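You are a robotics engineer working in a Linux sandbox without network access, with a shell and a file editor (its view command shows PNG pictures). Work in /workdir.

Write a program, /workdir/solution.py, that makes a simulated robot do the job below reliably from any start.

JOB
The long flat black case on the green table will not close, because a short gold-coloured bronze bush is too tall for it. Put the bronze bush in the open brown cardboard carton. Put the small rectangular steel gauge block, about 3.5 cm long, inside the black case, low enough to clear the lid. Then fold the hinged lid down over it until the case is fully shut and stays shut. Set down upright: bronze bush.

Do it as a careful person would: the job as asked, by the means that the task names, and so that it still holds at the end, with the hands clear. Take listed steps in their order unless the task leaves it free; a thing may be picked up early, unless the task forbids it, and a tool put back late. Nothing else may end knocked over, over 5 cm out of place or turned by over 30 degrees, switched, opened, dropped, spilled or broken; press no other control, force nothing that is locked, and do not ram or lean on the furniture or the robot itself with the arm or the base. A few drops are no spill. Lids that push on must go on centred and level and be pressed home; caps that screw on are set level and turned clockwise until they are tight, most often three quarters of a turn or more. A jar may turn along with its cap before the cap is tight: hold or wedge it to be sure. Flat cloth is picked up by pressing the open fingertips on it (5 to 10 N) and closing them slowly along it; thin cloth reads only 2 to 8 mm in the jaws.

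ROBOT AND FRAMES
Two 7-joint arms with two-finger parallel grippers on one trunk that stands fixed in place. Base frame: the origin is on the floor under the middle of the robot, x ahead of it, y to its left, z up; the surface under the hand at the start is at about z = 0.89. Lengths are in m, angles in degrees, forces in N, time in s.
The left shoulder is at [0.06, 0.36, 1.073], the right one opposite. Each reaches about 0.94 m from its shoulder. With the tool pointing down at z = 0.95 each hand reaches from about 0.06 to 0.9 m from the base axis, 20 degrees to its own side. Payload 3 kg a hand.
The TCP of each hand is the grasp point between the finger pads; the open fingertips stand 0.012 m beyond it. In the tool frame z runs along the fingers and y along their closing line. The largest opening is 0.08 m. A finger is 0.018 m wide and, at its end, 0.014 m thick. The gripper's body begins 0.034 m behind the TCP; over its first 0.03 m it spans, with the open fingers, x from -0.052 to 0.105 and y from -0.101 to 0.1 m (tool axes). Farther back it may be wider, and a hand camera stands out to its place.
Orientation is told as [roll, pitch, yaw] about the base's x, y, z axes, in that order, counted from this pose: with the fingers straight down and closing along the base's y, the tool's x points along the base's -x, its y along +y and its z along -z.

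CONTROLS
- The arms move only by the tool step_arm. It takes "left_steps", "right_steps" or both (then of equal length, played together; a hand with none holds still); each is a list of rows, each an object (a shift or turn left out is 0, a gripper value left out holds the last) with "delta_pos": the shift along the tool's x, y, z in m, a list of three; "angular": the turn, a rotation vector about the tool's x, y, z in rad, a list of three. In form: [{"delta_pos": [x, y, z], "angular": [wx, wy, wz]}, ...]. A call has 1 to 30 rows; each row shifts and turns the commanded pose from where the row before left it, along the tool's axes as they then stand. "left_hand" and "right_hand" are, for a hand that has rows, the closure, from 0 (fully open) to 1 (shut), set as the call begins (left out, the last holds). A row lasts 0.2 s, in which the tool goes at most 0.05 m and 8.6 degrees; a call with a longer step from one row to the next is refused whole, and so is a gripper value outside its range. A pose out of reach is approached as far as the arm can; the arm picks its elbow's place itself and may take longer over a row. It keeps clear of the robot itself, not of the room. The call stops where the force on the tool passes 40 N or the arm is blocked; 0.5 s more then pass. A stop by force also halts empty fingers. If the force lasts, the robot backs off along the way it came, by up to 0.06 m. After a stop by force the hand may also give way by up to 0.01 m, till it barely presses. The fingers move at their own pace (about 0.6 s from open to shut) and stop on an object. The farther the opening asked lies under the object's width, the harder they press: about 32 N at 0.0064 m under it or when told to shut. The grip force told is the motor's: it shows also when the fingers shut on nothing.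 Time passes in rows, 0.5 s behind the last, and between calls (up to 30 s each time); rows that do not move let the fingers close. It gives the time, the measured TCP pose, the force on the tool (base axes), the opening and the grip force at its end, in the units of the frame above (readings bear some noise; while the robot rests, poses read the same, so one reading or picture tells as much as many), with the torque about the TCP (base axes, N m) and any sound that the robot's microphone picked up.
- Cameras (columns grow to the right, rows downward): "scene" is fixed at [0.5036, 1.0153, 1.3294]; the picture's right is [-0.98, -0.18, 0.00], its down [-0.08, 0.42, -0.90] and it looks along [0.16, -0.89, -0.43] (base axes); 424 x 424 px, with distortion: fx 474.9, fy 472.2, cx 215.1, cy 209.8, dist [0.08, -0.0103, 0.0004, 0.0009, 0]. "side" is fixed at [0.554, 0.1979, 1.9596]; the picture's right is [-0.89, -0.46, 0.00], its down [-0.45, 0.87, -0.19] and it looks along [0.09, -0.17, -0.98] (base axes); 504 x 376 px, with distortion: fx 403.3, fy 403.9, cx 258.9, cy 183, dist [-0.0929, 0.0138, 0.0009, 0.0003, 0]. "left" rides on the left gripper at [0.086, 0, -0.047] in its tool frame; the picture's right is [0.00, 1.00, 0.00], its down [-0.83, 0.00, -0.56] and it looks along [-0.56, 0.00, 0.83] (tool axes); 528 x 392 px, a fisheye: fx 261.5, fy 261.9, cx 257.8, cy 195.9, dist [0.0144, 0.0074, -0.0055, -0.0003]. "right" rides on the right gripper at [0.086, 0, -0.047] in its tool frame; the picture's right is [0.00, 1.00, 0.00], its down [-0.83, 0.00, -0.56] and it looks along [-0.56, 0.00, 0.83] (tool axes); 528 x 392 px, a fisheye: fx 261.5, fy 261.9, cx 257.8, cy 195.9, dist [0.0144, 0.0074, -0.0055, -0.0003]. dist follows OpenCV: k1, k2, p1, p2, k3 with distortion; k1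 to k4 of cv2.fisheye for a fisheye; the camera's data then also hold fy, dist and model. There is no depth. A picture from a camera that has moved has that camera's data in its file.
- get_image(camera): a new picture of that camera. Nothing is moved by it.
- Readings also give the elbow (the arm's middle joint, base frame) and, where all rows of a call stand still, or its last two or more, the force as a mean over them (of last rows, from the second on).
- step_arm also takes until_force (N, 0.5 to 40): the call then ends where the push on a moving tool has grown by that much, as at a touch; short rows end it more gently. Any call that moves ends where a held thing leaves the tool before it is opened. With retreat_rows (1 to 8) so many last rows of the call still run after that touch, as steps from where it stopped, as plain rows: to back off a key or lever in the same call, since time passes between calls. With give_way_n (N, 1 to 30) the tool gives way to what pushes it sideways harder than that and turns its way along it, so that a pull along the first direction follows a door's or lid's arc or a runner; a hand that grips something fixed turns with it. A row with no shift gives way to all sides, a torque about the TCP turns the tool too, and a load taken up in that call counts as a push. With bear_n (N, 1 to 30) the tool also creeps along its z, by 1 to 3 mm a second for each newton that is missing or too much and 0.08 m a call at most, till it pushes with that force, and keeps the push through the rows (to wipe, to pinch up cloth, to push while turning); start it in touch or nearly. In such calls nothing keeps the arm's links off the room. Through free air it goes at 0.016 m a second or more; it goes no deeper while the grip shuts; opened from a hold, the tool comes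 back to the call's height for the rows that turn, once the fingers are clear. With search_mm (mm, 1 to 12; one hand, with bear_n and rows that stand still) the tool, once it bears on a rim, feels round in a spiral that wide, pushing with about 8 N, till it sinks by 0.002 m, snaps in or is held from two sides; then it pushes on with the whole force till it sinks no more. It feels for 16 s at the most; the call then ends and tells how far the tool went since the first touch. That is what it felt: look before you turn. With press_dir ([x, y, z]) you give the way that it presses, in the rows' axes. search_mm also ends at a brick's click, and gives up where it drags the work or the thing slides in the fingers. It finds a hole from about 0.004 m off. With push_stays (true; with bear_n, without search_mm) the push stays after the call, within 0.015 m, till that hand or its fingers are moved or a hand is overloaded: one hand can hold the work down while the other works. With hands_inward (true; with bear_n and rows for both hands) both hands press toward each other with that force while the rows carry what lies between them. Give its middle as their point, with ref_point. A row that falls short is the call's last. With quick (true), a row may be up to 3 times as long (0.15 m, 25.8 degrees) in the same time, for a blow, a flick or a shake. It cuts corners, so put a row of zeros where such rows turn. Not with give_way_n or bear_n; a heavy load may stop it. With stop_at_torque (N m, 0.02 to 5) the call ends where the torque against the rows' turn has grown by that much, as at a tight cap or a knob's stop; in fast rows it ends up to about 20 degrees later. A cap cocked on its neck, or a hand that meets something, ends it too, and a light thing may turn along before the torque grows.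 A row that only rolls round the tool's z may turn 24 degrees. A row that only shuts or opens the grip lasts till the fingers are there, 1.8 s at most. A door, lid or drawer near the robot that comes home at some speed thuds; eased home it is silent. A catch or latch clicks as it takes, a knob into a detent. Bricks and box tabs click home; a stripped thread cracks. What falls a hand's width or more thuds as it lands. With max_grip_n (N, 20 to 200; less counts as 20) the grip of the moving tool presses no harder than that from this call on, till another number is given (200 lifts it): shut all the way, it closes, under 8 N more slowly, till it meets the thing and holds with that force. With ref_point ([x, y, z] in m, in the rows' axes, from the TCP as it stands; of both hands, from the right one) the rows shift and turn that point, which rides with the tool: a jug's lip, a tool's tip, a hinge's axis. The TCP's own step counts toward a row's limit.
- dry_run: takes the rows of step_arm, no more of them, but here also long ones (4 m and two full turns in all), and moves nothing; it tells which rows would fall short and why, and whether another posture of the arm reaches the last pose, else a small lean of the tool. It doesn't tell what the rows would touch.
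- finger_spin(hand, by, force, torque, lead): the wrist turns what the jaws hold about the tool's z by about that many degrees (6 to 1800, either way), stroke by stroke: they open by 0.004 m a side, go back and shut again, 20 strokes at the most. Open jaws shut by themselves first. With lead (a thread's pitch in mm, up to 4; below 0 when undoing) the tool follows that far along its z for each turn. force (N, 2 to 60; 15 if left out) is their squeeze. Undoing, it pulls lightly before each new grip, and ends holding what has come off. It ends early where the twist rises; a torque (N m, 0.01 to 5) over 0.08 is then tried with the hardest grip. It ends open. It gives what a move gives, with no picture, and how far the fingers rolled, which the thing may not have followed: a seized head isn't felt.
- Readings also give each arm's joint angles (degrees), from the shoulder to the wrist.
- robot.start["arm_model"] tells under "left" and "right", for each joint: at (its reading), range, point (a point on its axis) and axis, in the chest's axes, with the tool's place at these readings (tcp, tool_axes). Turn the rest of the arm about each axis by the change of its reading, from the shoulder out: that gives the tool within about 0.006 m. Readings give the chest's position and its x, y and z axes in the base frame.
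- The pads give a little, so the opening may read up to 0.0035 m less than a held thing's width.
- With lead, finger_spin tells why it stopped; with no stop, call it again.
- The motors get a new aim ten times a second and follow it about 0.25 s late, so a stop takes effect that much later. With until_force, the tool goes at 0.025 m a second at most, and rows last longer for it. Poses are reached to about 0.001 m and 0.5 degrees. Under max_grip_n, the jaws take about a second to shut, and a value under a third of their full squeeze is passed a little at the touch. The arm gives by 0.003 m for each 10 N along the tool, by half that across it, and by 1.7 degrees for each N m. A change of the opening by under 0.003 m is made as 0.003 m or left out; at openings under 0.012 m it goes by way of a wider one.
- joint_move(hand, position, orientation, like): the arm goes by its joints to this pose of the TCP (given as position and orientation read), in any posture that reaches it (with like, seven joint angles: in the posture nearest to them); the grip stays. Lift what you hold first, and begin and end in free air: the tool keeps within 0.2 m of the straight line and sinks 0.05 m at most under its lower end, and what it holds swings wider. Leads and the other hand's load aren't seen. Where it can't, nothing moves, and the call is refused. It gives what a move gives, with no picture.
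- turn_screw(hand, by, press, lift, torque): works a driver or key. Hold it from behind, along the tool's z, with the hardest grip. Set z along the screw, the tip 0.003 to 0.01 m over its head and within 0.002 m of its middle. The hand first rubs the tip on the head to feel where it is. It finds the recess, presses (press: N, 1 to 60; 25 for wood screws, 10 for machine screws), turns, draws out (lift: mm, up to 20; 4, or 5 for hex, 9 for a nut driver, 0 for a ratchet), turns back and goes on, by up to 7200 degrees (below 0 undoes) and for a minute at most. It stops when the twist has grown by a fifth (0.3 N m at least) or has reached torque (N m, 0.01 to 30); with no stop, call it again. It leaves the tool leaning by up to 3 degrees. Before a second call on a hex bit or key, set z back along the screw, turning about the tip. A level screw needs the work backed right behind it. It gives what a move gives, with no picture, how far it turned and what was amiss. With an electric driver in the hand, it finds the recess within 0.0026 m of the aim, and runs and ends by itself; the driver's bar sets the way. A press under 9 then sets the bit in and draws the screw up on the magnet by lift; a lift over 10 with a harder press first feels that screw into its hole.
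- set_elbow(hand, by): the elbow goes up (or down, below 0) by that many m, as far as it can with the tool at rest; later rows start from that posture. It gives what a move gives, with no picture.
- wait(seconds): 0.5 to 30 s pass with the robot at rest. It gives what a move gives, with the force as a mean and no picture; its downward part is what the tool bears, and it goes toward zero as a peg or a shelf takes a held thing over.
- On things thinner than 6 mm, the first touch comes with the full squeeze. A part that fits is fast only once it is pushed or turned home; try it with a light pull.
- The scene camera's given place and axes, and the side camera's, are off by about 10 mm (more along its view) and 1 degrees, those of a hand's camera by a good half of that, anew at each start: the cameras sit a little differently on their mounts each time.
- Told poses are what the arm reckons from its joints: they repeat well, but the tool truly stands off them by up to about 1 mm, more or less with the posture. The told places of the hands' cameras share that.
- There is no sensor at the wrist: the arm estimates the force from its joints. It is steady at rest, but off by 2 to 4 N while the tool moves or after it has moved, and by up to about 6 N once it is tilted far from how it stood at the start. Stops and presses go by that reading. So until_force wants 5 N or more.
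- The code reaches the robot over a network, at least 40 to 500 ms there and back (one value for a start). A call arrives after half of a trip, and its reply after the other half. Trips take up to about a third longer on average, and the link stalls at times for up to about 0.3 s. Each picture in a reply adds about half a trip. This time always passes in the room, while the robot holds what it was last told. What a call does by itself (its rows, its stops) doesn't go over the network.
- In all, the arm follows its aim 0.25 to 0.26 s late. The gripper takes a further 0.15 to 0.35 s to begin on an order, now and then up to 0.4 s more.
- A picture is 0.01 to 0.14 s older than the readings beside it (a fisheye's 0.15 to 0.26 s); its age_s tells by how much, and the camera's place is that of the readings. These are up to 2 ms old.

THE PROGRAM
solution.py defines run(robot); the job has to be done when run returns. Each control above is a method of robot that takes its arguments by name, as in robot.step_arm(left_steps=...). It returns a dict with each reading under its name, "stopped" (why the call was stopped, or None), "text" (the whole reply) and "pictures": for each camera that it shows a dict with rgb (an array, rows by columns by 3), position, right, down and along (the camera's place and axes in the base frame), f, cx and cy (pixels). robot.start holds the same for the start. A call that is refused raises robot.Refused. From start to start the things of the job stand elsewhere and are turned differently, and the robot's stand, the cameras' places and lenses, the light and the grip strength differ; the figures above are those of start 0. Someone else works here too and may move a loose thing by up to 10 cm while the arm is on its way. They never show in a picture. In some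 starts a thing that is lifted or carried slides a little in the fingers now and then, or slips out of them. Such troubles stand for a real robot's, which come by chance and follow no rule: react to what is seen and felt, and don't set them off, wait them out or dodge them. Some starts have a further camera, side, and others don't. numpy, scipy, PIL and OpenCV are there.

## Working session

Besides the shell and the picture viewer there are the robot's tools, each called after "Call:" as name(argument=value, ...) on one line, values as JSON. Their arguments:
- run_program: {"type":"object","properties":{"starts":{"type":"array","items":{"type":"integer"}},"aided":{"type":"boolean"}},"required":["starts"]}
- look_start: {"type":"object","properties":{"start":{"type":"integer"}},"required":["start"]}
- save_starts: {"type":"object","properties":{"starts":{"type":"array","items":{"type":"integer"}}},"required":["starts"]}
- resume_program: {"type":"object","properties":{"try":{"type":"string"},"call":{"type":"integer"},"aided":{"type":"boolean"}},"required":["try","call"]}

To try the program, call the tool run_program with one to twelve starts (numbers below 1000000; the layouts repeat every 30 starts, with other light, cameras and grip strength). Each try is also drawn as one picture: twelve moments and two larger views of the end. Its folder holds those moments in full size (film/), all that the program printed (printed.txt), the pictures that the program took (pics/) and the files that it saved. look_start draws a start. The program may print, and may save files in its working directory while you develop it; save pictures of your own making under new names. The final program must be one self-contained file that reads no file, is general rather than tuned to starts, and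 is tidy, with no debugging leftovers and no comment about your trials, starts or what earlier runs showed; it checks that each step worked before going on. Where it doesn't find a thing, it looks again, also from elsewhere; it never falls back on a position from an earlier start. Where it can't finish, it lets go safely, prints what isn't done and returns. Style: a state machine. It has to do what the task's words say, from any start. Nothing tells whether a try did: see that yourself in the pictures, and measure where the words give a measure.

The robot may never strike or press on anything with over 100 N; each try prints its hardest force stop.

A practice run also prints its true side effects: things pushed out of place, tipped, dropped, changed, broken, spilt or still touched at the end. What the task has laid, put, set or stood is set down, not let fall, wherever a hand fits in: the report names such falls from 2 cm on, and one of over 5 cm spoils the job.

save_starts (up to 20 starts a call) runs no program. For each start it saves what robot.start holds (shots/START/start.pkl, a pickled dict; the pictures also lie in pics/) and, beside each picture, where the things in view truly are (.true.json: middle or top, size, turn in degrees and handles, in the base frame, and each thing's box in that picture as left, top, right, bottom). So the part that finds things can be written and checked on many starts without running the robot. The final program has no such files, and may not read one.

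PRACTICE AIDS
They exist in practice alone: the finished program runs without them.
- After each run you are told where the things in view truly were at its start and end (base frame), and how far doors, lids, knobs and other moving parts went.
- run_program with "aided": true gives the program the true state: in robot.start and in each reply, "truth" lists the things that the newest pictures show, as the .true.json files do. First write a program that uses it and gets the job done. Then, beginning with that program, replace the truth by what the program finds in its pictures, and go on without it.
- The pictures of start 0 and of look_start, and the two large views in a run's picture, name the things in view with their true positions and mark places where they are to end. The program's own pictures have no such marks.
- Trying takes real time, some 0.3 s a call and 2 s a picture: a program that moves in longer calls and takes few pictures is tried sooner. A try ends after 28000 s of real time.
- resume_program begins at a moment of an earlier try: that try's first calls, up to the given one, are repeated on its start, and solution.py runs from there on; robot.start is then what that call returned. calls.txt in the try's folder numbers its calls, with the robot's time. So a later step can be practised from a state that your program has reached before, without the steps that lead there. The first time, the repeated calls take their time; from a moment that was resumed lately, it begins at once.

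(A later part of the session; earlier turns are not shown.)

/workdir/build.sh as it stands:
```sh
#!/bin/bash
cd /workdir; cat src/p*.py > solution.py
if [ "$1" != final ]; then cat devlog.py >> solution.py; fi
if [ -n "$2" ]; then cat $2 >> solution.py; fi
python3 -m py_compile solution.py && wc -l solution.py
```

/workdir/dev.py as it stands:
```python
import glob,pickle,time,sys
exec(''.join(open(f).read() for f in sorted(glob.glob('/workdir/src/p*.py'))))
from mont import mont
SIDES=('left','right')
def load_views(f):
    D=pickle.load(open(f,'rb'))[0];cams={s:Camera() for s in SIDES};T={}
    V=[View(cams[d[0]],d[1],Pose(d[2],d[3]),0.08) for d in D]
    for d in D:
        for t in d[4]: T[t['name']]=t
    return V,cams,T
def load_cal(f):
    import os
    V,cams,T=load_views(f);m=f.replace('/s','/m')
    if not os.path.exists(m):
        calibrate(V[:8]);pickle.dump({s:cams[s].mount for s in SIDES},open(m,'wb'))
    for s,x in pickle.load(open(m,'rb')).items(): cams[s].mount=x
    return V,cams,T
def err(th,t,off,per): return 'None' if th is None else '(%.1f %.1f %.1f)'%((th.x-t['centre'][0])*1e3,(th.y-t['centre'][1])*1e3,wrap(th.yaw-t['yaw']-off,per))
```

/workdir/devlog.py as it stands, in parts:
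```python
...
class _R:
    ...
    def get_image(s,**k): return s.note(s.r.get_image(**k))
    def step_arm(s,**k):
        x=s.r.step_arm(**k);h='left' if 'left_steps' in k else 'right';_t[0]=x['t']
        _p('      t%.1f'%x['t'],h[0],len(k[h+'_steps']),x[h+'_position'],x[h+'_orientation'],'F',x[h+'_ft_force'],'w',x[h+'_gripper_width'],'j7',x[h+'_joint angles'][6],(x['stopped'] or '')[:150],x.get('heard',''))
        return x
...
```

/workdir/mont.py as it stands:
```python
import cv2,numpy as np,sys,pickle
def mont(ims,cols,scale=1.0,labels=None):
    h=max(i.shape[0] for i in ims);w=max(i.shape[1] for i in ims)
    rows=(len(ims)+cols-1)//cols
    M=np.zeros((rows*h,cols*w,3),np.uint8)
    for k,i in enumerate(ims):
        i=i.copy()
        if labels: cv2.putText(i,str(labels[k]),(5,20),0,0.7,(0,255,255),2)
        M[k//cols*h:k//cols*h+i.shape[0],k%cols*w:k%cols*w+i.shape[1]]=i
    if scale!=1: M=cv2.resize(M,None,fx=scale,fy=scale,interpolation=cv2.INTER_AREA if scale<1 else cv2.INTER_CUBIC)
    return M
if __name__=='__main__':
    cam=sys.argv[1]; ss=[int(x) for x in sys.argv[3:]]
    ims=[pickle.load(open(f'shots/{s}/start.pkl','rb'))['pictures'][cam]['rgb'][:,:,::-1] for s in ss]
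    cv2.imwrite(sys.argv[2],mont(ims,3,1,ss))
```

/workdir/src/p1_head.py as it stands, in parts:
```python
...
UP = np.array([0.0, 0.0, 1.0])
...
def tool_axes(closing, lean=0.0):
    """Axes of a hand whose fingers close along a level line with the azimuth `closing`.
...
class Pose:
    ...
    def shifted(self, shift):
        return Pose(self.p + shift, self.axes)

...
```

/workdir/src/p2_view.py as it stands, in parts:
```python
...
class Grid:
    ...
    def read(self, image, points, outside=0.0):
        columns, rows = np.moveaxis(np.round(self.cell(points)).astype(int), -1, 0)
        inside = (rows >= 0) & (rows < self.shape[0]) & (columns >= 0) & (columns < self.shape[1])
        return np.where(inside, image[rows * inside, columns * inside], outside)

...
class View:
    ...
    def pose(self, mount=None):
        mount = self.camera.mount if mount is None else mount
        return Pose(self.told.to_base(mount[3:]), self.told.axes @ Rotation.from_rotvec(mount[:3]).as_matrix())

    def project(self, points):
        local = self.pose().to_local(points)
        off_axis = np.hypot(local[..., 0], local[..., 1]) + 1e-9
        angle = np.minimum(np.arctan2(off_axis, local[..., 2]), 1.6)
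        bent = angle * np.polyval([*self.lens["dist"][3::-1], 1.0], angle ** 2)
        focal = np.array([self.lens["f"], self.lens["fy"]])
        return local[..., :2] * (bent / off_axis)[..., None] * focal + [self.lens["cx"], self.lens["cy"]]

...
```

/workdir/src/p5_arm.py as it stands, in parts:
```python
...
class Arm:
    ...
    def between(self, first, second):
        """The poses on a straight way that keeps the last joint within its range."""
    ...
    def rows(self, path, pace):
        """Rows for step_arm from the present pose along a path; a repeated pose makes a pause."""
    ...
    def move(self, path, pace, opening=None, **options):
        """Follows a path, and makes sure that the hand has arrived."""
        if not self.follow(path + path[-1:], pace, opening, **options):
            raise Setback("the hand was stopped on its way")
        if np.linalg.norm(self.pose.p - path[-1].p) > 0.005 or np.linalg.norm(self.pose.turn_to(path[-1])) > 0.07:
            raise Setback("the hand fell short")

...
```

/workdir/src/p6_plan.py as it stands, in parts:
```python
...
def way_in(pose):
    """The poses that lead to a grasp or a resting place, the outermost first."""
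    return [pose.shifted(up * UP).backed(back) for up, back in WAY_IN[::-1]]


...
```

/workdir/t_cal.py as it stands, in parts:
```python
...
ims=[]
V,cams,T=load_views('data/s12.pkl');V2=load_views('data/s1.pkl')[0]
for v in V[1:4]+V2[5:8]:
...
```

```bash
cd /workdir; wc -l src/*; ls runs/006_start0; cut -c1-260 runs/006_start0/log.txt | tail -n +22
```

```text
  136 src/p1_head.py
  232 src/p2_view.py
  305 src/p3_things.py
  174 src/p4_scene.py
  202 src/p5_arm.py
  186 src/p6_plan.py
  305 src/p7_job.py
 1540 total
calls.txt
data.pkl
film
film.png
log.txt
pics
printed.txt
solution.py
    search [('Bush[0.6595, -0.0673, 40.0, 0.894, 1.0]', 0.89), ('Bush[0.6589, -0.0654, 10.0, 0.894, 1.0]', 0.8), ('Bush[0.732, 0.349, 130.0, 0.893, 0.0]', 0.52)]
    cpu 3.6
INSPECT step 0
      t50.4 l 22 [0.6607, -0.0843, 1.043] [0.0, 0.0, -89.9] F [-1.2, -1.2, 1.1] w 0.0799 j7 -45.8  
    picture 8
      t56.9 l 28 [0.677, -0.0467, 1.0156] [-0.1, 0.0, 50.1] F [-1.1, -1.8, 1.0] w 0.0799 j7 85.3  
    picture 9
    search [('Bush[0.6583, -0.0653, -1.25, 0.894, 1.0]', 0.79)]
    truth [('e bush', [0.659, -0.065, 0.906], 90.0, 0), (' block', [0.909, 0.204, 0.897], -111.0, 0), ('se lid', 105.0, None, None), ('e case', [0.659, -0.065, 0.899], 93.0, 0), ('carton', [0.742, 0.42, 0.92], 93.0, 0)]
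    cpu 0.6
PLAN step 0
    cpu 2.4
GRASP step 0
    grip left [ 0.6582 -0.0653  0.9138] closing 0 lean 14 open 0.047 skew 0 cost 0.22 direct True
      t66.4 l 29 [0.6578, -0.0513, 0.9821] [0.1, -13.8, -90.1] F [0.2, -1.5, 1.2] w 0.047 j7 -52.4  
    picture 10
    confirm Bush[0.6594, -0.066, 16.25, 0.894, 1.0] 0.94
      t70.2 l 6 [0.6588, -0.0654, 0.9143] [0.1, -14.2, -90.1] F [0.5, 0.9, 0.8] w 0.047 j7 -51.4  
      t72.1 l 2 [0.6587, -0.0654, 0.9144] [0.1, -14.2, -90.1] F [0.5, 0.8, 0.8] w 0.0232 j7 -51.4  
      t74.5 l 9 [0.659, -0.0521, 0.9822] [-0.4, -13.9, -90.0] F [-0.2, -1.0, 2.4] w 0.0232 j7 -52.5  
    cpu 0.1
CARRY step 0
      t81.1 l 29 [0.704, 0.4485, 0.9802] [0.1, -14.2, -2.9] F [-1.3, -1.4, 2.4] w 0.0232 j7 -10.7  
    picture 11
    cpu 0.2
SET_DOWN step 0
      t84.2 l 5 [0.72, 0.4468, 0.9281] [0.1, -14.2, -2.9] F [-0.2, -0.5, 1.6] w 0.0232 j7 -9.4  
      t87.5 l 15 [0.7197, 0.4469, 0.9137] [0.0, -13.7, -2.9] F [-1.8, -1.4, 2.9] w 0.0232 j7 -9.3 stopped in row 13 (left hand): the force on the tool changed by as much as was asked; the commanded pose now lies on the row's line, as far along as t 
      t89.0 l 2 [0.7197, 0.4469, 0.9137] [0.0, -13.7, -2.9] F [-1.8, -1.4, 2.8] w 0.0473 j7 -9.3  
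      t91.4 l 9 [0.7058, 0.4482, 0.9814] [-0.3, -14.2, -3.1] F [0.8, 0.6, 1.4] w 0.0473 j7 -11.5  
    cpu 0.0
INSPECT step 0
      t94.9 l 12 [0.7898, 0.4344, 1.0238] [0.2, 0.2, -9.9] F [-2.1, -0.5, 2.2] w 0.0799 j7 -12.5  
    picture 12
      t98.1 l 12 [0.7082, 0.4487, 0.9942] [-0.3, -0.1, -10.0] F [1.4, -0.9, 2.8] w 0.0799 j7 -15.1  
    picture 13
    search [('Bush[0.718, 0.4469, 6.25, 0.893, 1.0]', 0.8), ('Bush[0.6677, 0.5689, 0.0, 0.893, 1.0]', 0.0), ('Bush[0.8577, 0.3709, 0.0, 0.89, 1.0]', 0.0)]
    truth [('e bush', [0.72, 0.447, 0.905], 177.0, 0), (' block', [0.909, 0.204, 0.897], -111.0, 0), ('se lid', 105.0, None, None), ('e case', [0.659, -0.065, 0.899], 93.0, 0), ('carton', [0.742, 0.42, 0.92], 93.0, 0)]
    cpu 0.5
SEARCH step 1
    search [('Block[0.9076, 0.2051, 161.25, 0.89, 0.014]', 0.79), ('Block[0.6492, 0.3634, 160.0, 0.89, 0.014]', 0.33), ('Block[0.5334, 0.3862, 108.75, 0.89, 0.009]', 0.27)]
    cpu 1.8
INSPECT step 1
      t107.0 l 30 [0.8521, 0.2148, 1.0035] [0.0, 14.8, 170.1] F [0.4, -0.9, 2.9] w 0.0799 j7 -165.9  
      t108.0 l 2 [0.8521, 0.2148, 1.0036] [0.0, 14.9, 170.1] F [0.4, -0.9, 3.0] w 0.0799 j7 -165.9  
    picture 14
      t112.1 l 17 [0.8014, 0.1439, 0.9715] [0.0, 30.2, -150.4] F [0.3, 1.3, 0.9] w 0.0799 j7 -101.1  
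    picture 15
    search [('Block[0.9084, 0.2031, 160.0, 0.89, 0.014]', 0.73), ('Block[0.9461, 0.0364, 86.25, 0.89, 0.014]', 0.26)]
    truth [('e bush', [0.72, 0.447, 0.905], 177.0, 0), (' block', [0.909, 0.204, 0.897], -111.0, 0), ('se lid', 105.0, None, None), ('e case', [0.659, -0.065, 0.899], 93.0, 0), ('carton', [0.742, 0.42, 0.92], 93.0, 0)]
    cpu 0.4
PLAN step 1
    cpu 0.2
GRASP step 1
    grip left [0.9084 0.2031 0.9077] closing 86 lean 25 open 0.040 skew 16 cost 0.75 direct True
      t119.5 l 28 [0.8846, 0.2043, 0.973] [0.1, -24.9, -4.1] F [0.0, -0.5, 1.7] w 0.04 j7 13.9  
    picture 16
    confirm Block[0.9069, 0.205, 160.0, 0.89, 0.014] 0.86
      t123.1 l 6 [0.9088, 0.2035, 0.9222] [0.1, -25.3, -4.0] F [-1.6, -0.3, 2.4] w 0.04 j7 13.2 stopped in row 5 (left hand): the force on the tool changed by as much as was asked; the commanded pose now lies on the row's line, as far along as th 
    !! Setback('the hand was stopped on its way')
RECOVER step 1
      t124.9 l 6 [0.8837, 0.2054, 0.9738] [0.0, -25.1, -4.0] F [0.8, -3.8, 1.3] w 0.04 j7 13.8  
    cpu 0.0
INSPECT step 1
      t132.0 l 30 [0.8558, 0.2128, 1.0036] [3.7, 15.1, -175.6] F [-0.7, -0.5, -0.5] w 0.0799 j7 -152.1  
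      t133.8 l 6 [0.8534, 0.2126, 1.0039] [0.1, 14.9, 170.4] F [1.0, -1.5, 3.2] w 0.0799 j7 -165.0  
    picture 17
      t137.9 l 17 [0.802, 0.1417, 0.9728] [0.3, 30.1, -150.0] F [1.5, 0.2, 1.8] w 0.0799 j7 -100.6  
    picture 18
    search [('Block[0.9082, 0.2031, -20.0, 0.89, 0.014]', 0.71), ('Block[0.9506, 0.1281, 90.0, 0.89, 0.014]', 0.2)]
    truth [('e bush', [0.72, 0.447, 0.905], 177.0, 0), (' block', [0.909, 0.204, 0.897], -111.0, 0), ('se lid', 105.0, None, None), ('e case', [0.659, -0.065, 0.899], 93.0, 0), ('carton', [0.742, 0.42, 0.92], 93.0, 0)]
    cpu 0.4
PLAN step 1
    cpu 0.7
GRASP step 1
    grip left [0.9082 0.2031 0.908 ] closing -102 lean -35 open 0.036 skew 8 cost 0.72 direct True
      t143.8 l 19 [0.8774, 0.2099, 0.9676] [-0.4, 35.1, 167.8] F [0.7, -0.5, 3.0] w 0.0356 j7 -156.0  
    picture 19
    confirm Block[0.9071, 0.2039, -18.75, 0.89, 0.014] 0.73
      t147.5 l 6 [0.9078, 0.2023, 0.9084] [0.1, 34.8, 168.0] F [-0.2, -0.5, 1.2] w 0.0356 j7 -158.9  
      t148.9 l 2 [0.9079, 0.2023, 0.9084] [0.1, 34.8, 168.0] F [-0.2, -0.4, 1.2] w 0.0083 j7 -158.9  
      t151.3 l 9 [0.877, 0.21, 0.9671] [0.1, 34.8, 168.0] F [0.4, -0.7, 1.1] w 0.0083 j7 -156.7  
    cpu 0.1
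CARRY step 1
      t158.0 l 30 [0.7486, 0.0586, 1.0004] [-18.4, -17.6, -28.4] F [0.4, 0.4, 1.3] w 0.0083 j7 -16.1  
      t162.8 l 21 [0.6667, -0.0384, 0.9721] [-0.3, 35.0, 69.1] F [-0.7, -1.5, 0.1] w 0.0083 j7 80.3  
    picture 20
    cpu 0.2
SET_DOWN step 1
      t165.9 l 5 [0.6545, -0.0671, 0.9267] [-0.2, 35.0, 68.5] F [0.5, -0.8, 0.1] w 0.0083 j7 79.8  
      t169.1 l 14 [0.655, -0.0672, 0.9122] [0.2, 35.1, 69.1] F [-0.8, -1.1, 2.1] w 0.0083 j7 79.4 stopped in row 13 (left hand): the force on the tool changed by as much as was asked; the commanded pose now lies on the row's line, as far along as t 
      t170.5 l 2 [0.655, -0.0672, 0.9122] [0.2, 35.1, 69.1] F [-0.8, -1.1, 1.9] w 0.0353 j7 79.4  
      t172.8 l 9 [0.6658, -0.0383, 0.9722] [0.1, 35.1, 69.1] F [0.3, -0.2, 0.7] w 0.0353 j7 80.3  
    cpu 0.0
INSPECT step 1
      t176.6 l 12 [0.6904, -0.0246, 1.004] [0.1, 14.6, 50.4] F [0.0, -1.5, 1.0] w 0.0799 j7 77.4  
    picture 21
      t179.9 l 12 [0.6979, 0.0479, 0.9719] [0.2, 30.0, 69.9] F [-0.4, -2.2, -1.1] w 0.0799 j7 77.5  
    picture 22
    search [('Block[0.6536, -0.0663, 70.0, 0.894, 0.014]', 0.78), ('Block[0.6623, -0.107, 3.75, 0.894, 0.014]', 0.35), ('Block[0.805, -0.0532, 0.0, 0.89, 0.014]', 0.0)]
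    truth [('e bush', [0.72, 0.447, 0.905], 177.0, 0), (' block', [0.655, -0.067, 0.901], 159.0, 0), ('se lid', 105.0, None, None), ('e case', [0.659, -0.065, 0.899], 93.0, 0), ('carton', [0.742, 0.42, 0.92], 93.0, 0)]
    cpu 0.6
SHUT_LID step 2
      t186.9 l 30 [0.3979, 0.4968, 1.2376] [-1.5, 0.4, 0.4] F [1.3, -0.9, 1.5] w 0.0799 j7 -18.6  
      t188.4 l 5 [0.3864, 0.5141, 1.2479] [-0.3, -0.3, 0.0] F [0.2, -0.6, 1.7] w 0.0799 j7 -20.8  
      t195.2 r 28 [0.6607, -0.1803, 1.0488] [0.2, 0.0, 93.0] F [0.1, 0.1, -1.6] w 0.0 j7 -72.7  
    picture 23
      t205.2 r 23 [0.6541, -0.0479, 0.9492] [-0.3, 0.0, 92.9] F [-1.1, -0.7, 1.2] w 0.0 j7 -58.1  
      t206.5 r 4 [0.6543, -0.0475, 0.9378] [-0.3, -0.1, 93.0] F [-1.8, -1.2, 3.8] w 0.0 j7 -57.8  
      t207.5 r 2 [0.6541, -0.0475, 0.9367] [-0.4, -0.1, 93.0] F [-4.1, -3.4, 7.6] w 0.0 j7 -57.8  
      t208.5 r 2 [0.654, -0.0467, 0.9339] [-0.4, -0.2, 93.0] F [-3.5, 1.2, 7.1] w 0.0 j7 -57.8  click
      t210.7 r 8 [0.6545, -0.0489, 1.0059] [-0.3, -0.1, 92.9] F [-1.2, 0.4, -1.1] w 0.0 j7 -59.2  
    cpu 0.2
CHECK_LID step 2
      t214.6 r 12 [0.6555, -0.0168, 1.0963] [0.0, 15.4, 90.0] F [-1.4, -0.5, -2.9] w 0.0799 j7 -50.6  
    picture 24
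    truth [('e bush', [0.72, 0.447, 0.905], 177.0, 0), (' block', [0.655, -0.067, 0.901], 159.0, 0), ('se lid', -0.0, None, None), ('e case', [0.659, -0.065, 0.899], 93.0, 0), ('carton', [0.742, 0.42, 0.92], 93.0, 0)]
    cpu 0.2
END step 3
      t221.4 r 30 [0.3874, -0.5126, 1.2497] [0.2, 0.1, 0.2] F [-1.0, 0.8, -0.8] w 0.0799 j7 -20.9  
      t222.6 r 3 [0.3874, -0.5126, 1.2497] [0.1, 0.2, 0.2] F [-1.6, 0.9, -0.8] w 0.0799 j7 -20.9  
    cpu 0.0
```

View /workdir/runs/006_start0/film.png

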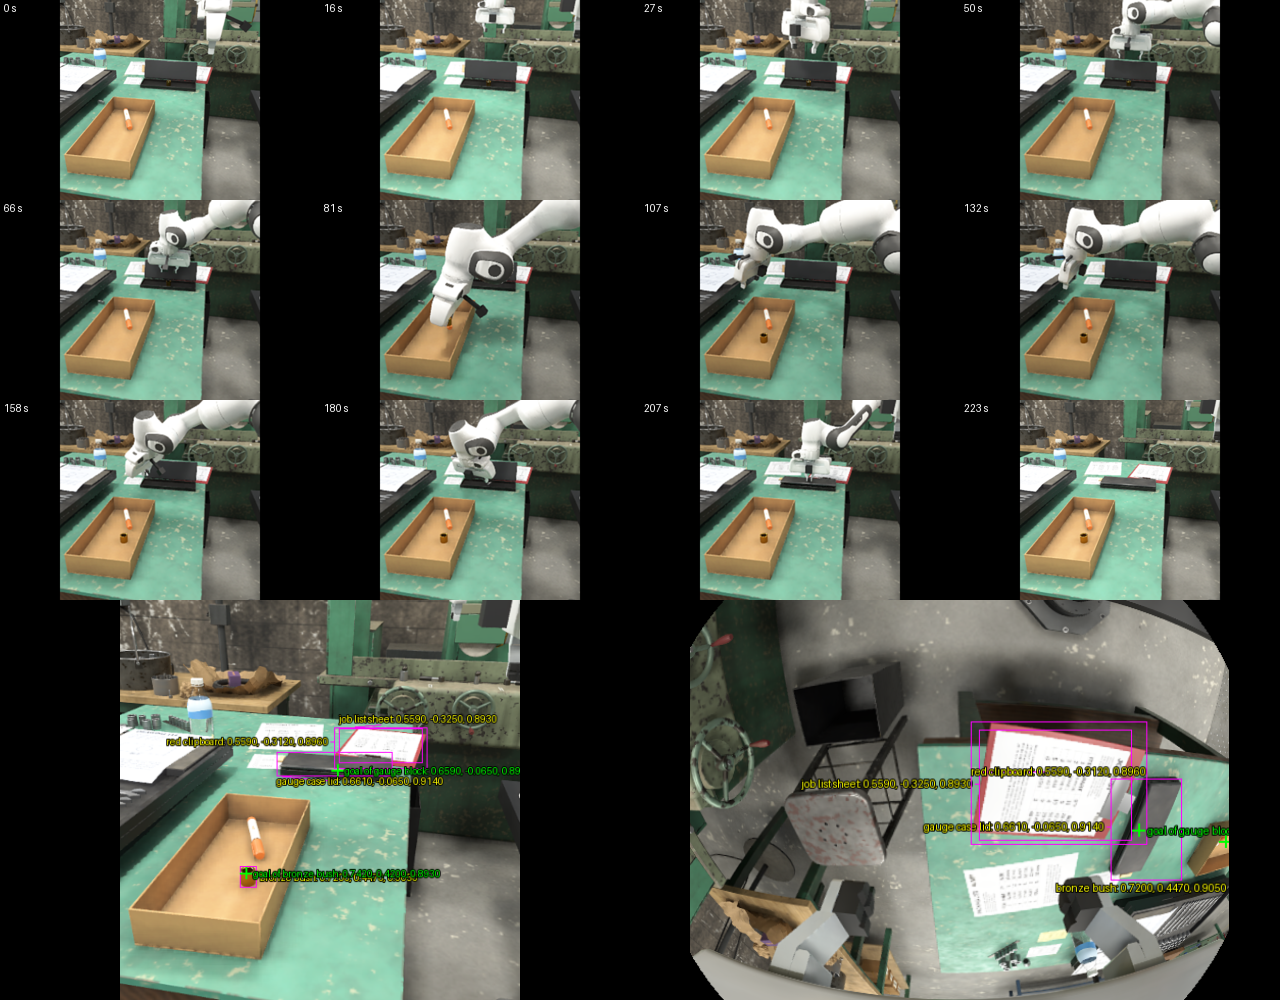

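```bash
cd /workdir && ls -l --time-style=full-iso runs/006_start0 runs/006_start0/pics | awk '{print $7,$9}' | cut -c1-8,19- | sed -n '2,14p;55,70p' | paste -sd' '; cat runs/006_start0/calls.txt | sed -n '40,52p' | cut -c1-300; nproc; uptime
```

```text
  00:00:00 calls.txt 18:50:26 data.pkl 18:50:58 film 00:00:00 film.png 18:50:26 log.txt 18:50:09 pics 18:50:26 printed.txt 18:42:16 solution.py       00:00:00 000_left.json 00:00:00 062_left.png 00:00:00 065_left.json 00:00:00 065_left.png 00:00:00 072_left.json 00:00:00 072_left.png 00:00:00 079_left.json 00:00:00 079_left.png 00:00:00 082_left.json 00:00:00 082_left.png 00:00:00 087_right.json 00:00:00 087_right.png 00:00:00 095_right.json 00:00:00 095_right.png
40 119.6 s get_image
41 123.1 s step_arm
42 124.9 s step_arm
43 132.0 s step_arm
44 133.8 s step_arm
45 133.8 s get_image
46 137.9 s step_arm
47 138.0 s get_image
48 143.8 s step_arm
49 143.8 s get_image
50 147.5 s step_arm
51 148.9 s step_arm
52 151.3 s step_arm
2
 18:51:39 up  2:08,  0 users,  load average: 0.03, 0.07, 0.09
```

```bash
cd /workdir && cat > exp1.py <<'E'
def run(robot):
    a=Arm(robot,'left');_J.append(type('x',(),{'step':0}))
    g=Pose(np.array([0.9084,0.2031,0.9077]),tool_axes(86,25));path=way_in(g)
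    a.move(a.between(a.pose,path[0].shifted(UP*.05))+[path[0]],.04,.04)
    r=robot.step_arm(left_steps=a.rows(path[1:]+path[-1:],.02),until_force=10);a.read(r);print(r['text'])
    for c in('scene','side','left'): robot.get_image(camera=c)
    for k in range(5):
        r=robot.step_arm(left_steps=a.rows([a.pose.shifted(-.002*UP)]*3,.02));a.read(r);print(r['left_position'],r['left_orientation'],r['left_ft_force'],r['left_torque'])
        if np.linalg.norm(a.force)>9 or a.pose.p[2]<.909: break
    for c in('scene','side','left'): robot.get_image(camera=c)
E
./build.sh dev exp1.py
```

```text
1600 solution.py
```

Call:
run_program(starts=[0], aided=true)

```text
start 0: the program ran to its end; ended at 13 s after 11 calls; force stops 0; side effects: socket tray is still touched; picture: runs/007_start0/film.png
truly, at the start (base frame, m): bronze bush middle [0.659, -0.065, 0.906], turned 90.0 degrees; parts carton top [0.742, 0.42, 0.893], turned 93.0 degrees; gauge block middle [0.909, 0.204, 0.897], turned -111.0 degrees; gauge case top [0.659, -0.065, 0.894], turned 93.0 degrees; gauge case lid middle [0.664, -0.134, 0.955], turned to 105.0 degrees (shut 0.0, open 105.0); red clipboard clip middle [0.573, -0.182, 0.901], turned to -0.0 degrees (shut 0.0, open 28.0); red clipboard middle [0.559, -0.312, 0.896], turned 84.0 degrees; job list sheet middle [0.559, -0.325, 0.893], its own corners [[0.441, -0.449, 0.893], [0.65, -0.47, 0.893], [0.677, -0.201, 0.893], [0.468, -0.181, 0.893]], 100% lying open; black gauge case middle [0.659, -0.065, 0.899], turned 93.0 degrees; marker pen middle [0.751, 0.321, 0.902], turned 116.0 degrees; open parts carton middle [0.742, 0.42, 0.92], turned 93.0 degrees; packing list sheet middle [0.861, -0.341, 0.89], its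 own corners [[0.943, -0.185, 0.89], [0.73, -0.223, 0.891], [0.778, -0.497, 0.89], [0.991, -0.46, 0.89]], 100% lying open
truly, at the end (base frame, m): bronze bush middle [0.659, -0.065, 0.906], turned 90.0 degrees; parts carton top [0.742, 0.42, 0.893], turned 93.0 degrees; gauge block middle [0.909, 0.204, 0.897], turned -111.0 degrees; gauge case top [0.659, -0.065, 0.894], turned 93.0 degrees; gauge case lid middle [0.664, -0.134, 0.955], turned to 105.0 degrees (shut 0.0, open 105.0); marker pen middle [0.751, 0.321, 0.902], turned 116.0 degrees; drawing sheet middle [1.085, 0.12, 0.975], its own corners [[1.198, 0.255, 0.966], [0.982, 0.262, 0.962], [0.972, -0.015, 0.976], [1.188, -0.023, 0.977]], 100% lying open; chrome wrench middle [1.099, 0.307, 0.959], turned -180.0 degrees; chrome wrench middle [1.099, 0.346, 0.959], turned -180.0 degrees; chrome wrench middle [1.099, 0.385, 0.959], turned -180.0 degrees; open parts carton middle [0.742, 0.42, 0.92], turned 93.0 degrees; foam tray insert middle [1.17, 0.108, 0.965], turned 89.0 degrees; socket set tray middle [1.17, 0.305, 0.956], turned 89.0 degrees; red clipboard clip middle [0.573, -0.182, 0.901], turned to -0.0 degrees (shut 0.0, open 28.0); chrome wrench middle [1.099, 0.424, 0.959], turned -180.0 degrees; red clipboard middle [0.559, -0.312, 0.896], turned 84.0 degrees
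truly, parts that move: gauge case lid turns from 0 (shut) to 105 (open) degrees: 105 at the start, 105 to 105 on the way, 105 at the end; red clipboard clip turns from 0 (shut) to 28 (open) degrees: -0 at the start, -0 to -0 on the way, -0 at the end
t: 8.8
left_position: [0.9084, 0.2032, 0.9222]
left_orientation: [-0.4, -25.0, -4.1]
left_ft_force: [-0.6, -1.1, 3.3]
left_torque: [0.05, -0.04, 0.0]
left_gripper_width: 0.04
left_grasp_force: 0.2
left_joint angles: [7.9, 59.4, 5.0, 56.0, -9.7, 40.1, 11.4]
left_elbow: [0.37, 0.31, 1.1629]
right_position: [0.5295, -0.2541, 1.183]
right_orientation: [0.1, -0.1, 0.0]
right_ft_force: [-1.0, 0.2, 0.6]
right_torque: [-0.07, -0.08, -0.05]
right_gripper_width: 0.0799
right_grasp_force: 0.1
right_joint angles: [6.4, -14.6, 5.6, 118.1, 1.5, 76.4, 11.4]
right_elbow: [0.059, -0.352, 1.3989]
left joints allow a turn about the tool's z of: [230.0, -120.0]
chest position: [-0.0002, 0.0, 1.0731]
chest axes: [[1.0, 0.0, 0.0], [0.0, 1.0, 0.0], [0.0, 0.0, 1.0]]
stopped in row 5 (left hand): the force on the tool changed by as much as was asked; the commanded pose now lies on the row's line, as far along as the tool got
[0.9086, 0.2032, 0.9222] [-0.3, -25.1, -4.1] [-1.0, -1.0, 5.3] [0.05, -0.09, 0.0]
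[0.9089, 0.2032, 0.9221] [-0.2, -25.4, -4.1] [-2.7, -0.9, 7.7] [0.09, -0.21, 0.04]
[0.9088, 0.2032, 0.922] [-0.2, -25.4, -4.2] [-0.9, -0.8, 10.0] [0.11, -0.14, 0.0]
```

```bash
cd /workdir; ls runs/007_start0/pics | grep png | paste -sd' '; python3 - <<'E'
import cv2,glob
from mont import mont
fs=sorted(glob.glob('runs/007_start0/pics/0[01][1-9]*.png'))[-3:]
ims=[cv2.imread(f) for f in fs];print(fs)
out=[]
for f,i in zip(fs,ims):
    if 'scene' in f: i=cv2.resize(i[100:260,20:230],None,fx=3.5,fy=3.5,interpolation=cv2.INTER_CUBIC)
    elif 'side' in f: i=cv2.resize(i[130:290,60:270],None,fx=3.5,fy=3.5,interpolation=cv2.INTER_CUBIC)
    else: i=cv2.resize(i,None,fx=1.4,fy=1.4,interpolation=cv2.INTER_CUBIC)
    out.append(((i/255.)**.7*255).astype('uint8'))
cv2.imwrite('pics/a.png',mont(out,2))
E
grep -h -o '"name": "[a-z ]*tray[a-z ]*"[^}]*' runs/007_start0/pics/*.json shots/*/pics/*.true.json | sort | uniq | head -5 | cut -c1-400
```

```text
000_left.png 000_right.png 000_scene.png 000_side.png 004_scene.png 005_side.png 006_left.png 010_scene.png 011_side.png 012_left.png
['runs/007_start0/pics/006_left.png', 'runs/007_start0/pics/011_side.png', 'runs/007_start0/pics/012_left.png']
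```

View /workdir/pics/a.png

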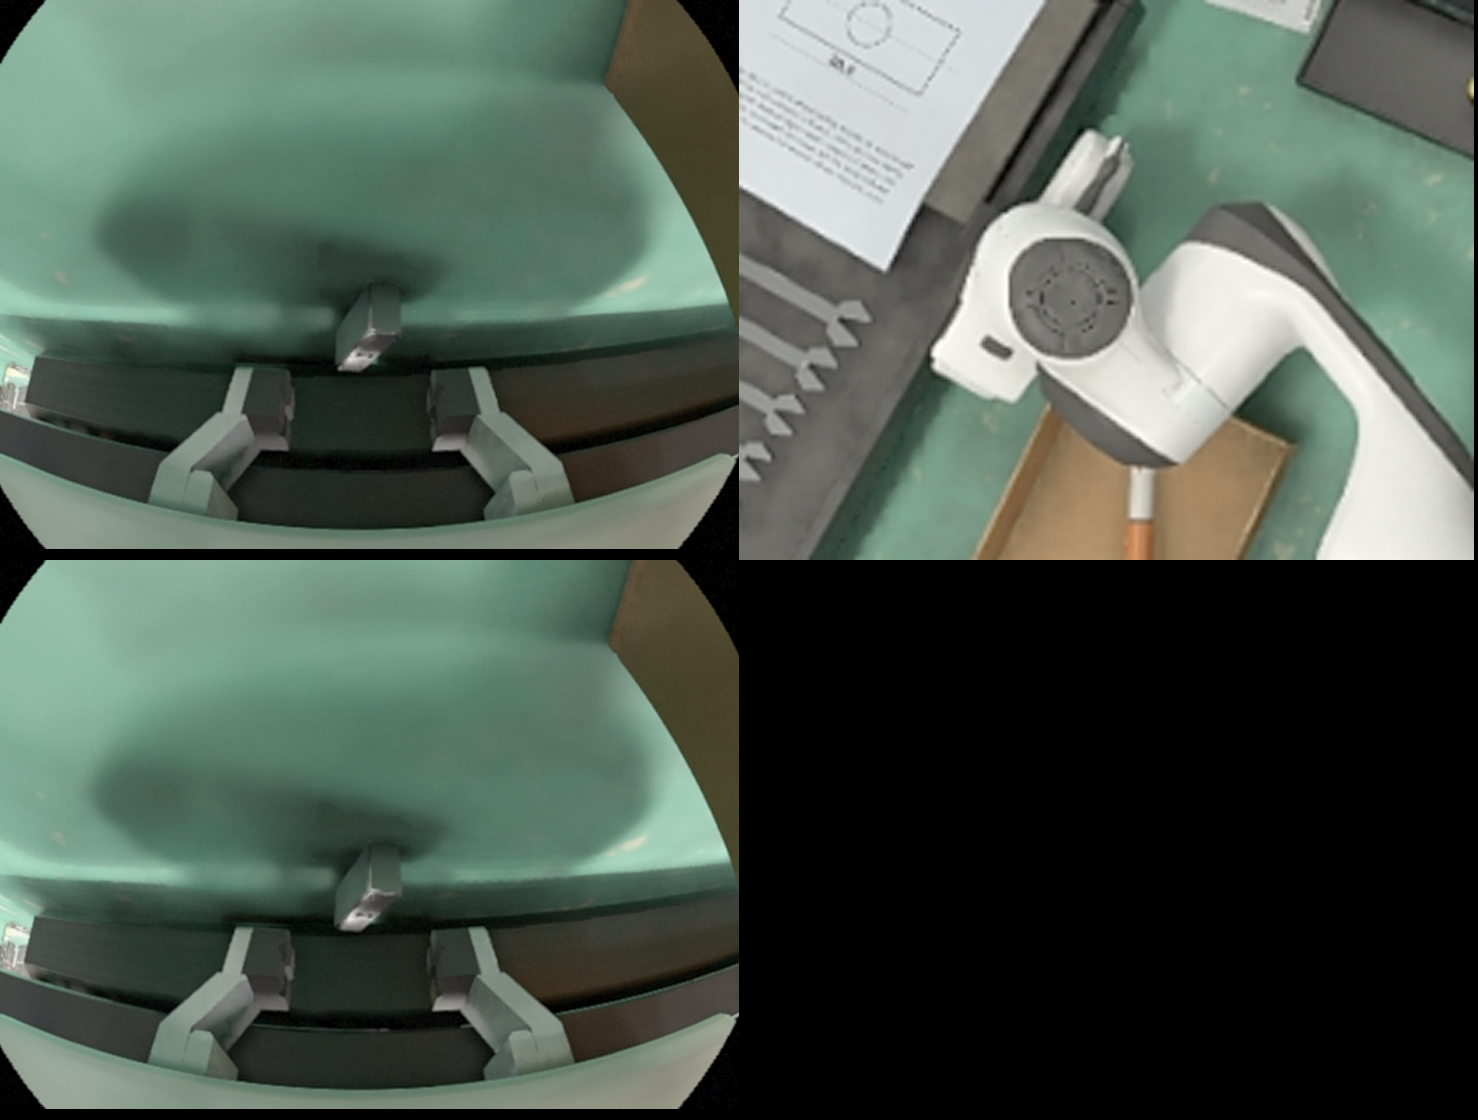

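```bash
cd /workdir && cat > t_tray.py <<'E'
from dev import *
V,cams,T=load_cal('data/s12.pkl');ims=[]
for i in (8,9,10):
    v=V[i];c=v.project(np.array([.95,.03,.93])).astype(int);k=5
    x0,y0=max(c[0]-50,0),max(c[1]-55,0)
    im=v.lens['rgb'][y0:y0+110,x0:x0+100,::-1];im=((im/255.)**.5*255).astype('uint8');im=cv2.resize(im,None,fx=k,fy=k,interpolation=cv2.INTER_CUBIC)
    for a in range(0,110,10):
        cv2.putText(im,str(y0+a),(0,a*k+6),0,.35,(0,255,255));cv2.putText(im,str(x0+a),(a*k-8,10),0,.35,(0,255,255))
        for b in range(0,100,10): cv2.circle(im,(b*k+2,a*k+2),1,(0,0,255),-1)
    ims.append(im);print(i,v.pose().p)
cv2.imwrite('pics/a.png',mont(ims,3))
E
python3 t_tray.py
```

```text
8 [0.80153728 0.19609111 1.09277062]
9 [0.67485849 0.12055767 1.04247055]
10 [ 0.7312467  -0.01590967  1.09803844]
```

View /workdir/pics/a.png

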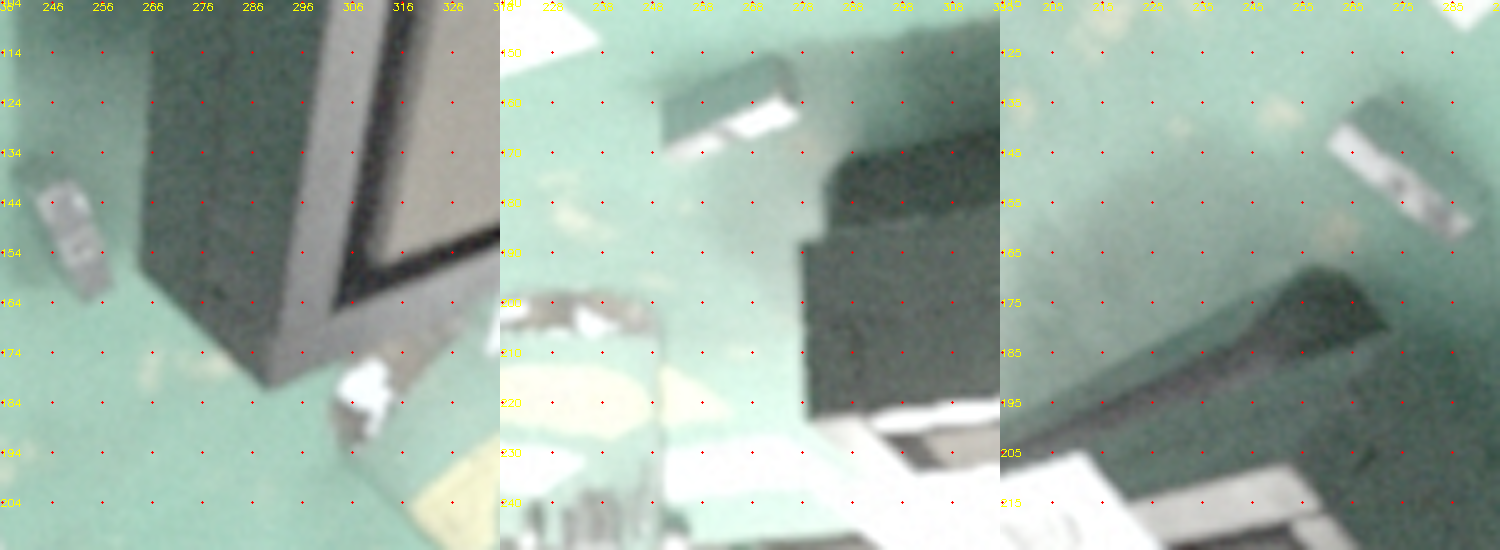

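```bash
cd /workdir && cat > t_tray.py <<'E'
from dev import *
V,cams,T=load_cal('data/s12.pkl')
for n,obs in (('top',{8:(289.5,181.5),9:(277,223),10:(252,207)}),('lower',{8:(263,157),9:(276,188),10:(272,180)}),('base',{9:(283,171),10:(258,168)})):
    r=least_squares(lambda p:np.concatenate([V[i].project(p)-np.array(o) for i,o in obs.items()]),[.95,.03,.93]);print(n,r.x.round(4),r.fun.round(1))
print(T['gauge block'])
for n,t in T.items():
    if 'tray' in n: print(t)
E
python3 t_tray.py; ls runs; ls src
```

```text
top [0.9161 0.0496 0.9746] [ 0.   0.2  0.6  0.4  0.2 -0.7]
lower [0.9169 0.0489 0.9355] [ 1.3  0.5 -0.2 -0.5  1.  -0.2]
base [0.9761 0.0437 0.8894] [ 1.   1.2  0.6 -1.4]
{'name': 'gauge block', 'centre': [0.924, 0.032, 0.897], 'size': [0.009, 0.035, 0.014], 'yaw': -160.0, 'tilt': 0, 'foot_top_z': [0.89, 0.904]}
{'name': 'foam tray insert', 'centre': [1.17, 0.158, 0.965], 'size': [0.19, 0.464, 0.019], 'yaw': 89.0, 'tilt': 0, 'foot_top_z': [0.956, 0.975]}
003_start0
004_start0
005_start0
005_start1
005_start11
005_start12
005_start16
005_start7
006_start0
007_start0
p1_head.py
p2_view.py
p3_things.py
p4_scene.py
p5_arm.py
p6_plan.py
p7_job.py
```

```bash
cd /workdir; for d in runs/004* runs/005* runs/006* runs/007*; do echo $d $(stat -c '%y' $d/solution.py | cut -c12-19) $(stat -c '%y' $d/printed.txt | cut -c12-19) $(stat -c '%y' $d/film | cut -c12-19) $(tail -1 $d/calls.txt) $(grep -c get_image $d/calls.txt); done; sed -n 20,70p src/p4_scene.py
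```

```text
runs/004_start0 17:45:36 17:48:08 17:48:43 55 63.5 s get_image 24
runs/005_start0 17:51:25 17:51:25 17:52:23 16 17.4 s get_image 9
runs/005_start1 17:52:09 17:52:09 17:53:08 16 19.1 s get_image 9
runs/005_start11 17:52:08 17:52:08 17:53:07 16 18.3 s get_image 9
runs/005_start12 17:51:25 17:51:25 17:52:28 16 20.8 s get_image 9
runs/005_start16 17:51:25 17:51:25 17:52:33 16 23.5 s get_image 9
runs/005_start7 17:51:25 17:51:25 17:52:23 16 17.7 s get_image 9
runs/006_start0 18:42:16 18:50:26 18:50:58 76 222.6 s step_arm 23
runs/007_start0 18:52:38 18:53:09 18:54:05 11 13.1 s get_image 6
    return mask * sizes[labels, cv2.CC_STAT_AREA]


@dataclass(frozen=True, eq=False)
class Table:
    """A map of the table. All but `top` and `coverage` hold each cell's distance from something."""
    grid: Grid
    top: np.ndarray
    coverage: np.ndarray    # how well the pictures have shown each cell
    room: np.ndarray        # from anything but bare table
    small_things: np.ndarray
    trays: np.ndarray
    bottles: np.ndarray

    @staticmethod
    def seen_in(views, containers):
        def flat(view):
            return np.maximum(ramp(view.greenness, 0.45, 0.75), view.paper())

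        def dark(view):
            return ramp(view.light, -0.7, -1.0)

        grid = workspace(0.004)
        green, coverage = mean_over(views, grid, View.green, containers)
        sizes = patches(without_specks(green > 0.6, 2))
        widest = grid.place(np.argwhere((sizes == sizes.max()) & (sizes > 0))[:, ::-1])
        top = grid.fill([np.vstack([widest, *containers])]) > 0.5
        known = top & (coverage > 0)

        small_things = known & without_specks(mean_over(views, grid, flat, containers)[0] < 0.35, 2)
        shade = mean_over(views, grid, dark, containers)[0] > 0.7
        points = grid.points(0)
        nearer = points * (1 - TRAY_SHADOW / np.maximum(np.linalg.norm(points, axis=-1, keepdims=True), 0.1))
        trays = patches(without_specks(grid.read(shade & top, nearer, False) & (green < 0.5), 2)) > 400
        label, weight = mean_over(views, grid, View.blue, z=TABLE_Z + BOTTLE_LABEL_HEIGHT)
        bottles = grow(without_specks((label > 0.6) & (weight > 0.02), 2), 3)
        taken = without_specks(green < 0.5, 3) | ~known
        return Table(grid, top, coverage, *map(grid.distance_to, (taken, small_things, trays, bottles)))

    def gaps(self, distances, height, points):
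        """How far points are from the things of one of the maps, which are so high."""
        aside, above = self.grid.read(distances, points, 1.0), points[..., 2] - TABLE_Z - height
        return np.where(aside > 0, np.hypot(aside, np.maximum(above, 0)), above)


@dataclass(frozen=True, eq=False)
class Floor:
    """A map of the carton's floor."""
    grid: Grid
    room: np.ndarray            # each cell's distance from the walls and from what lies in the carton
    long_things: np.ndarray     # the cells at things that are far longer than a part
```

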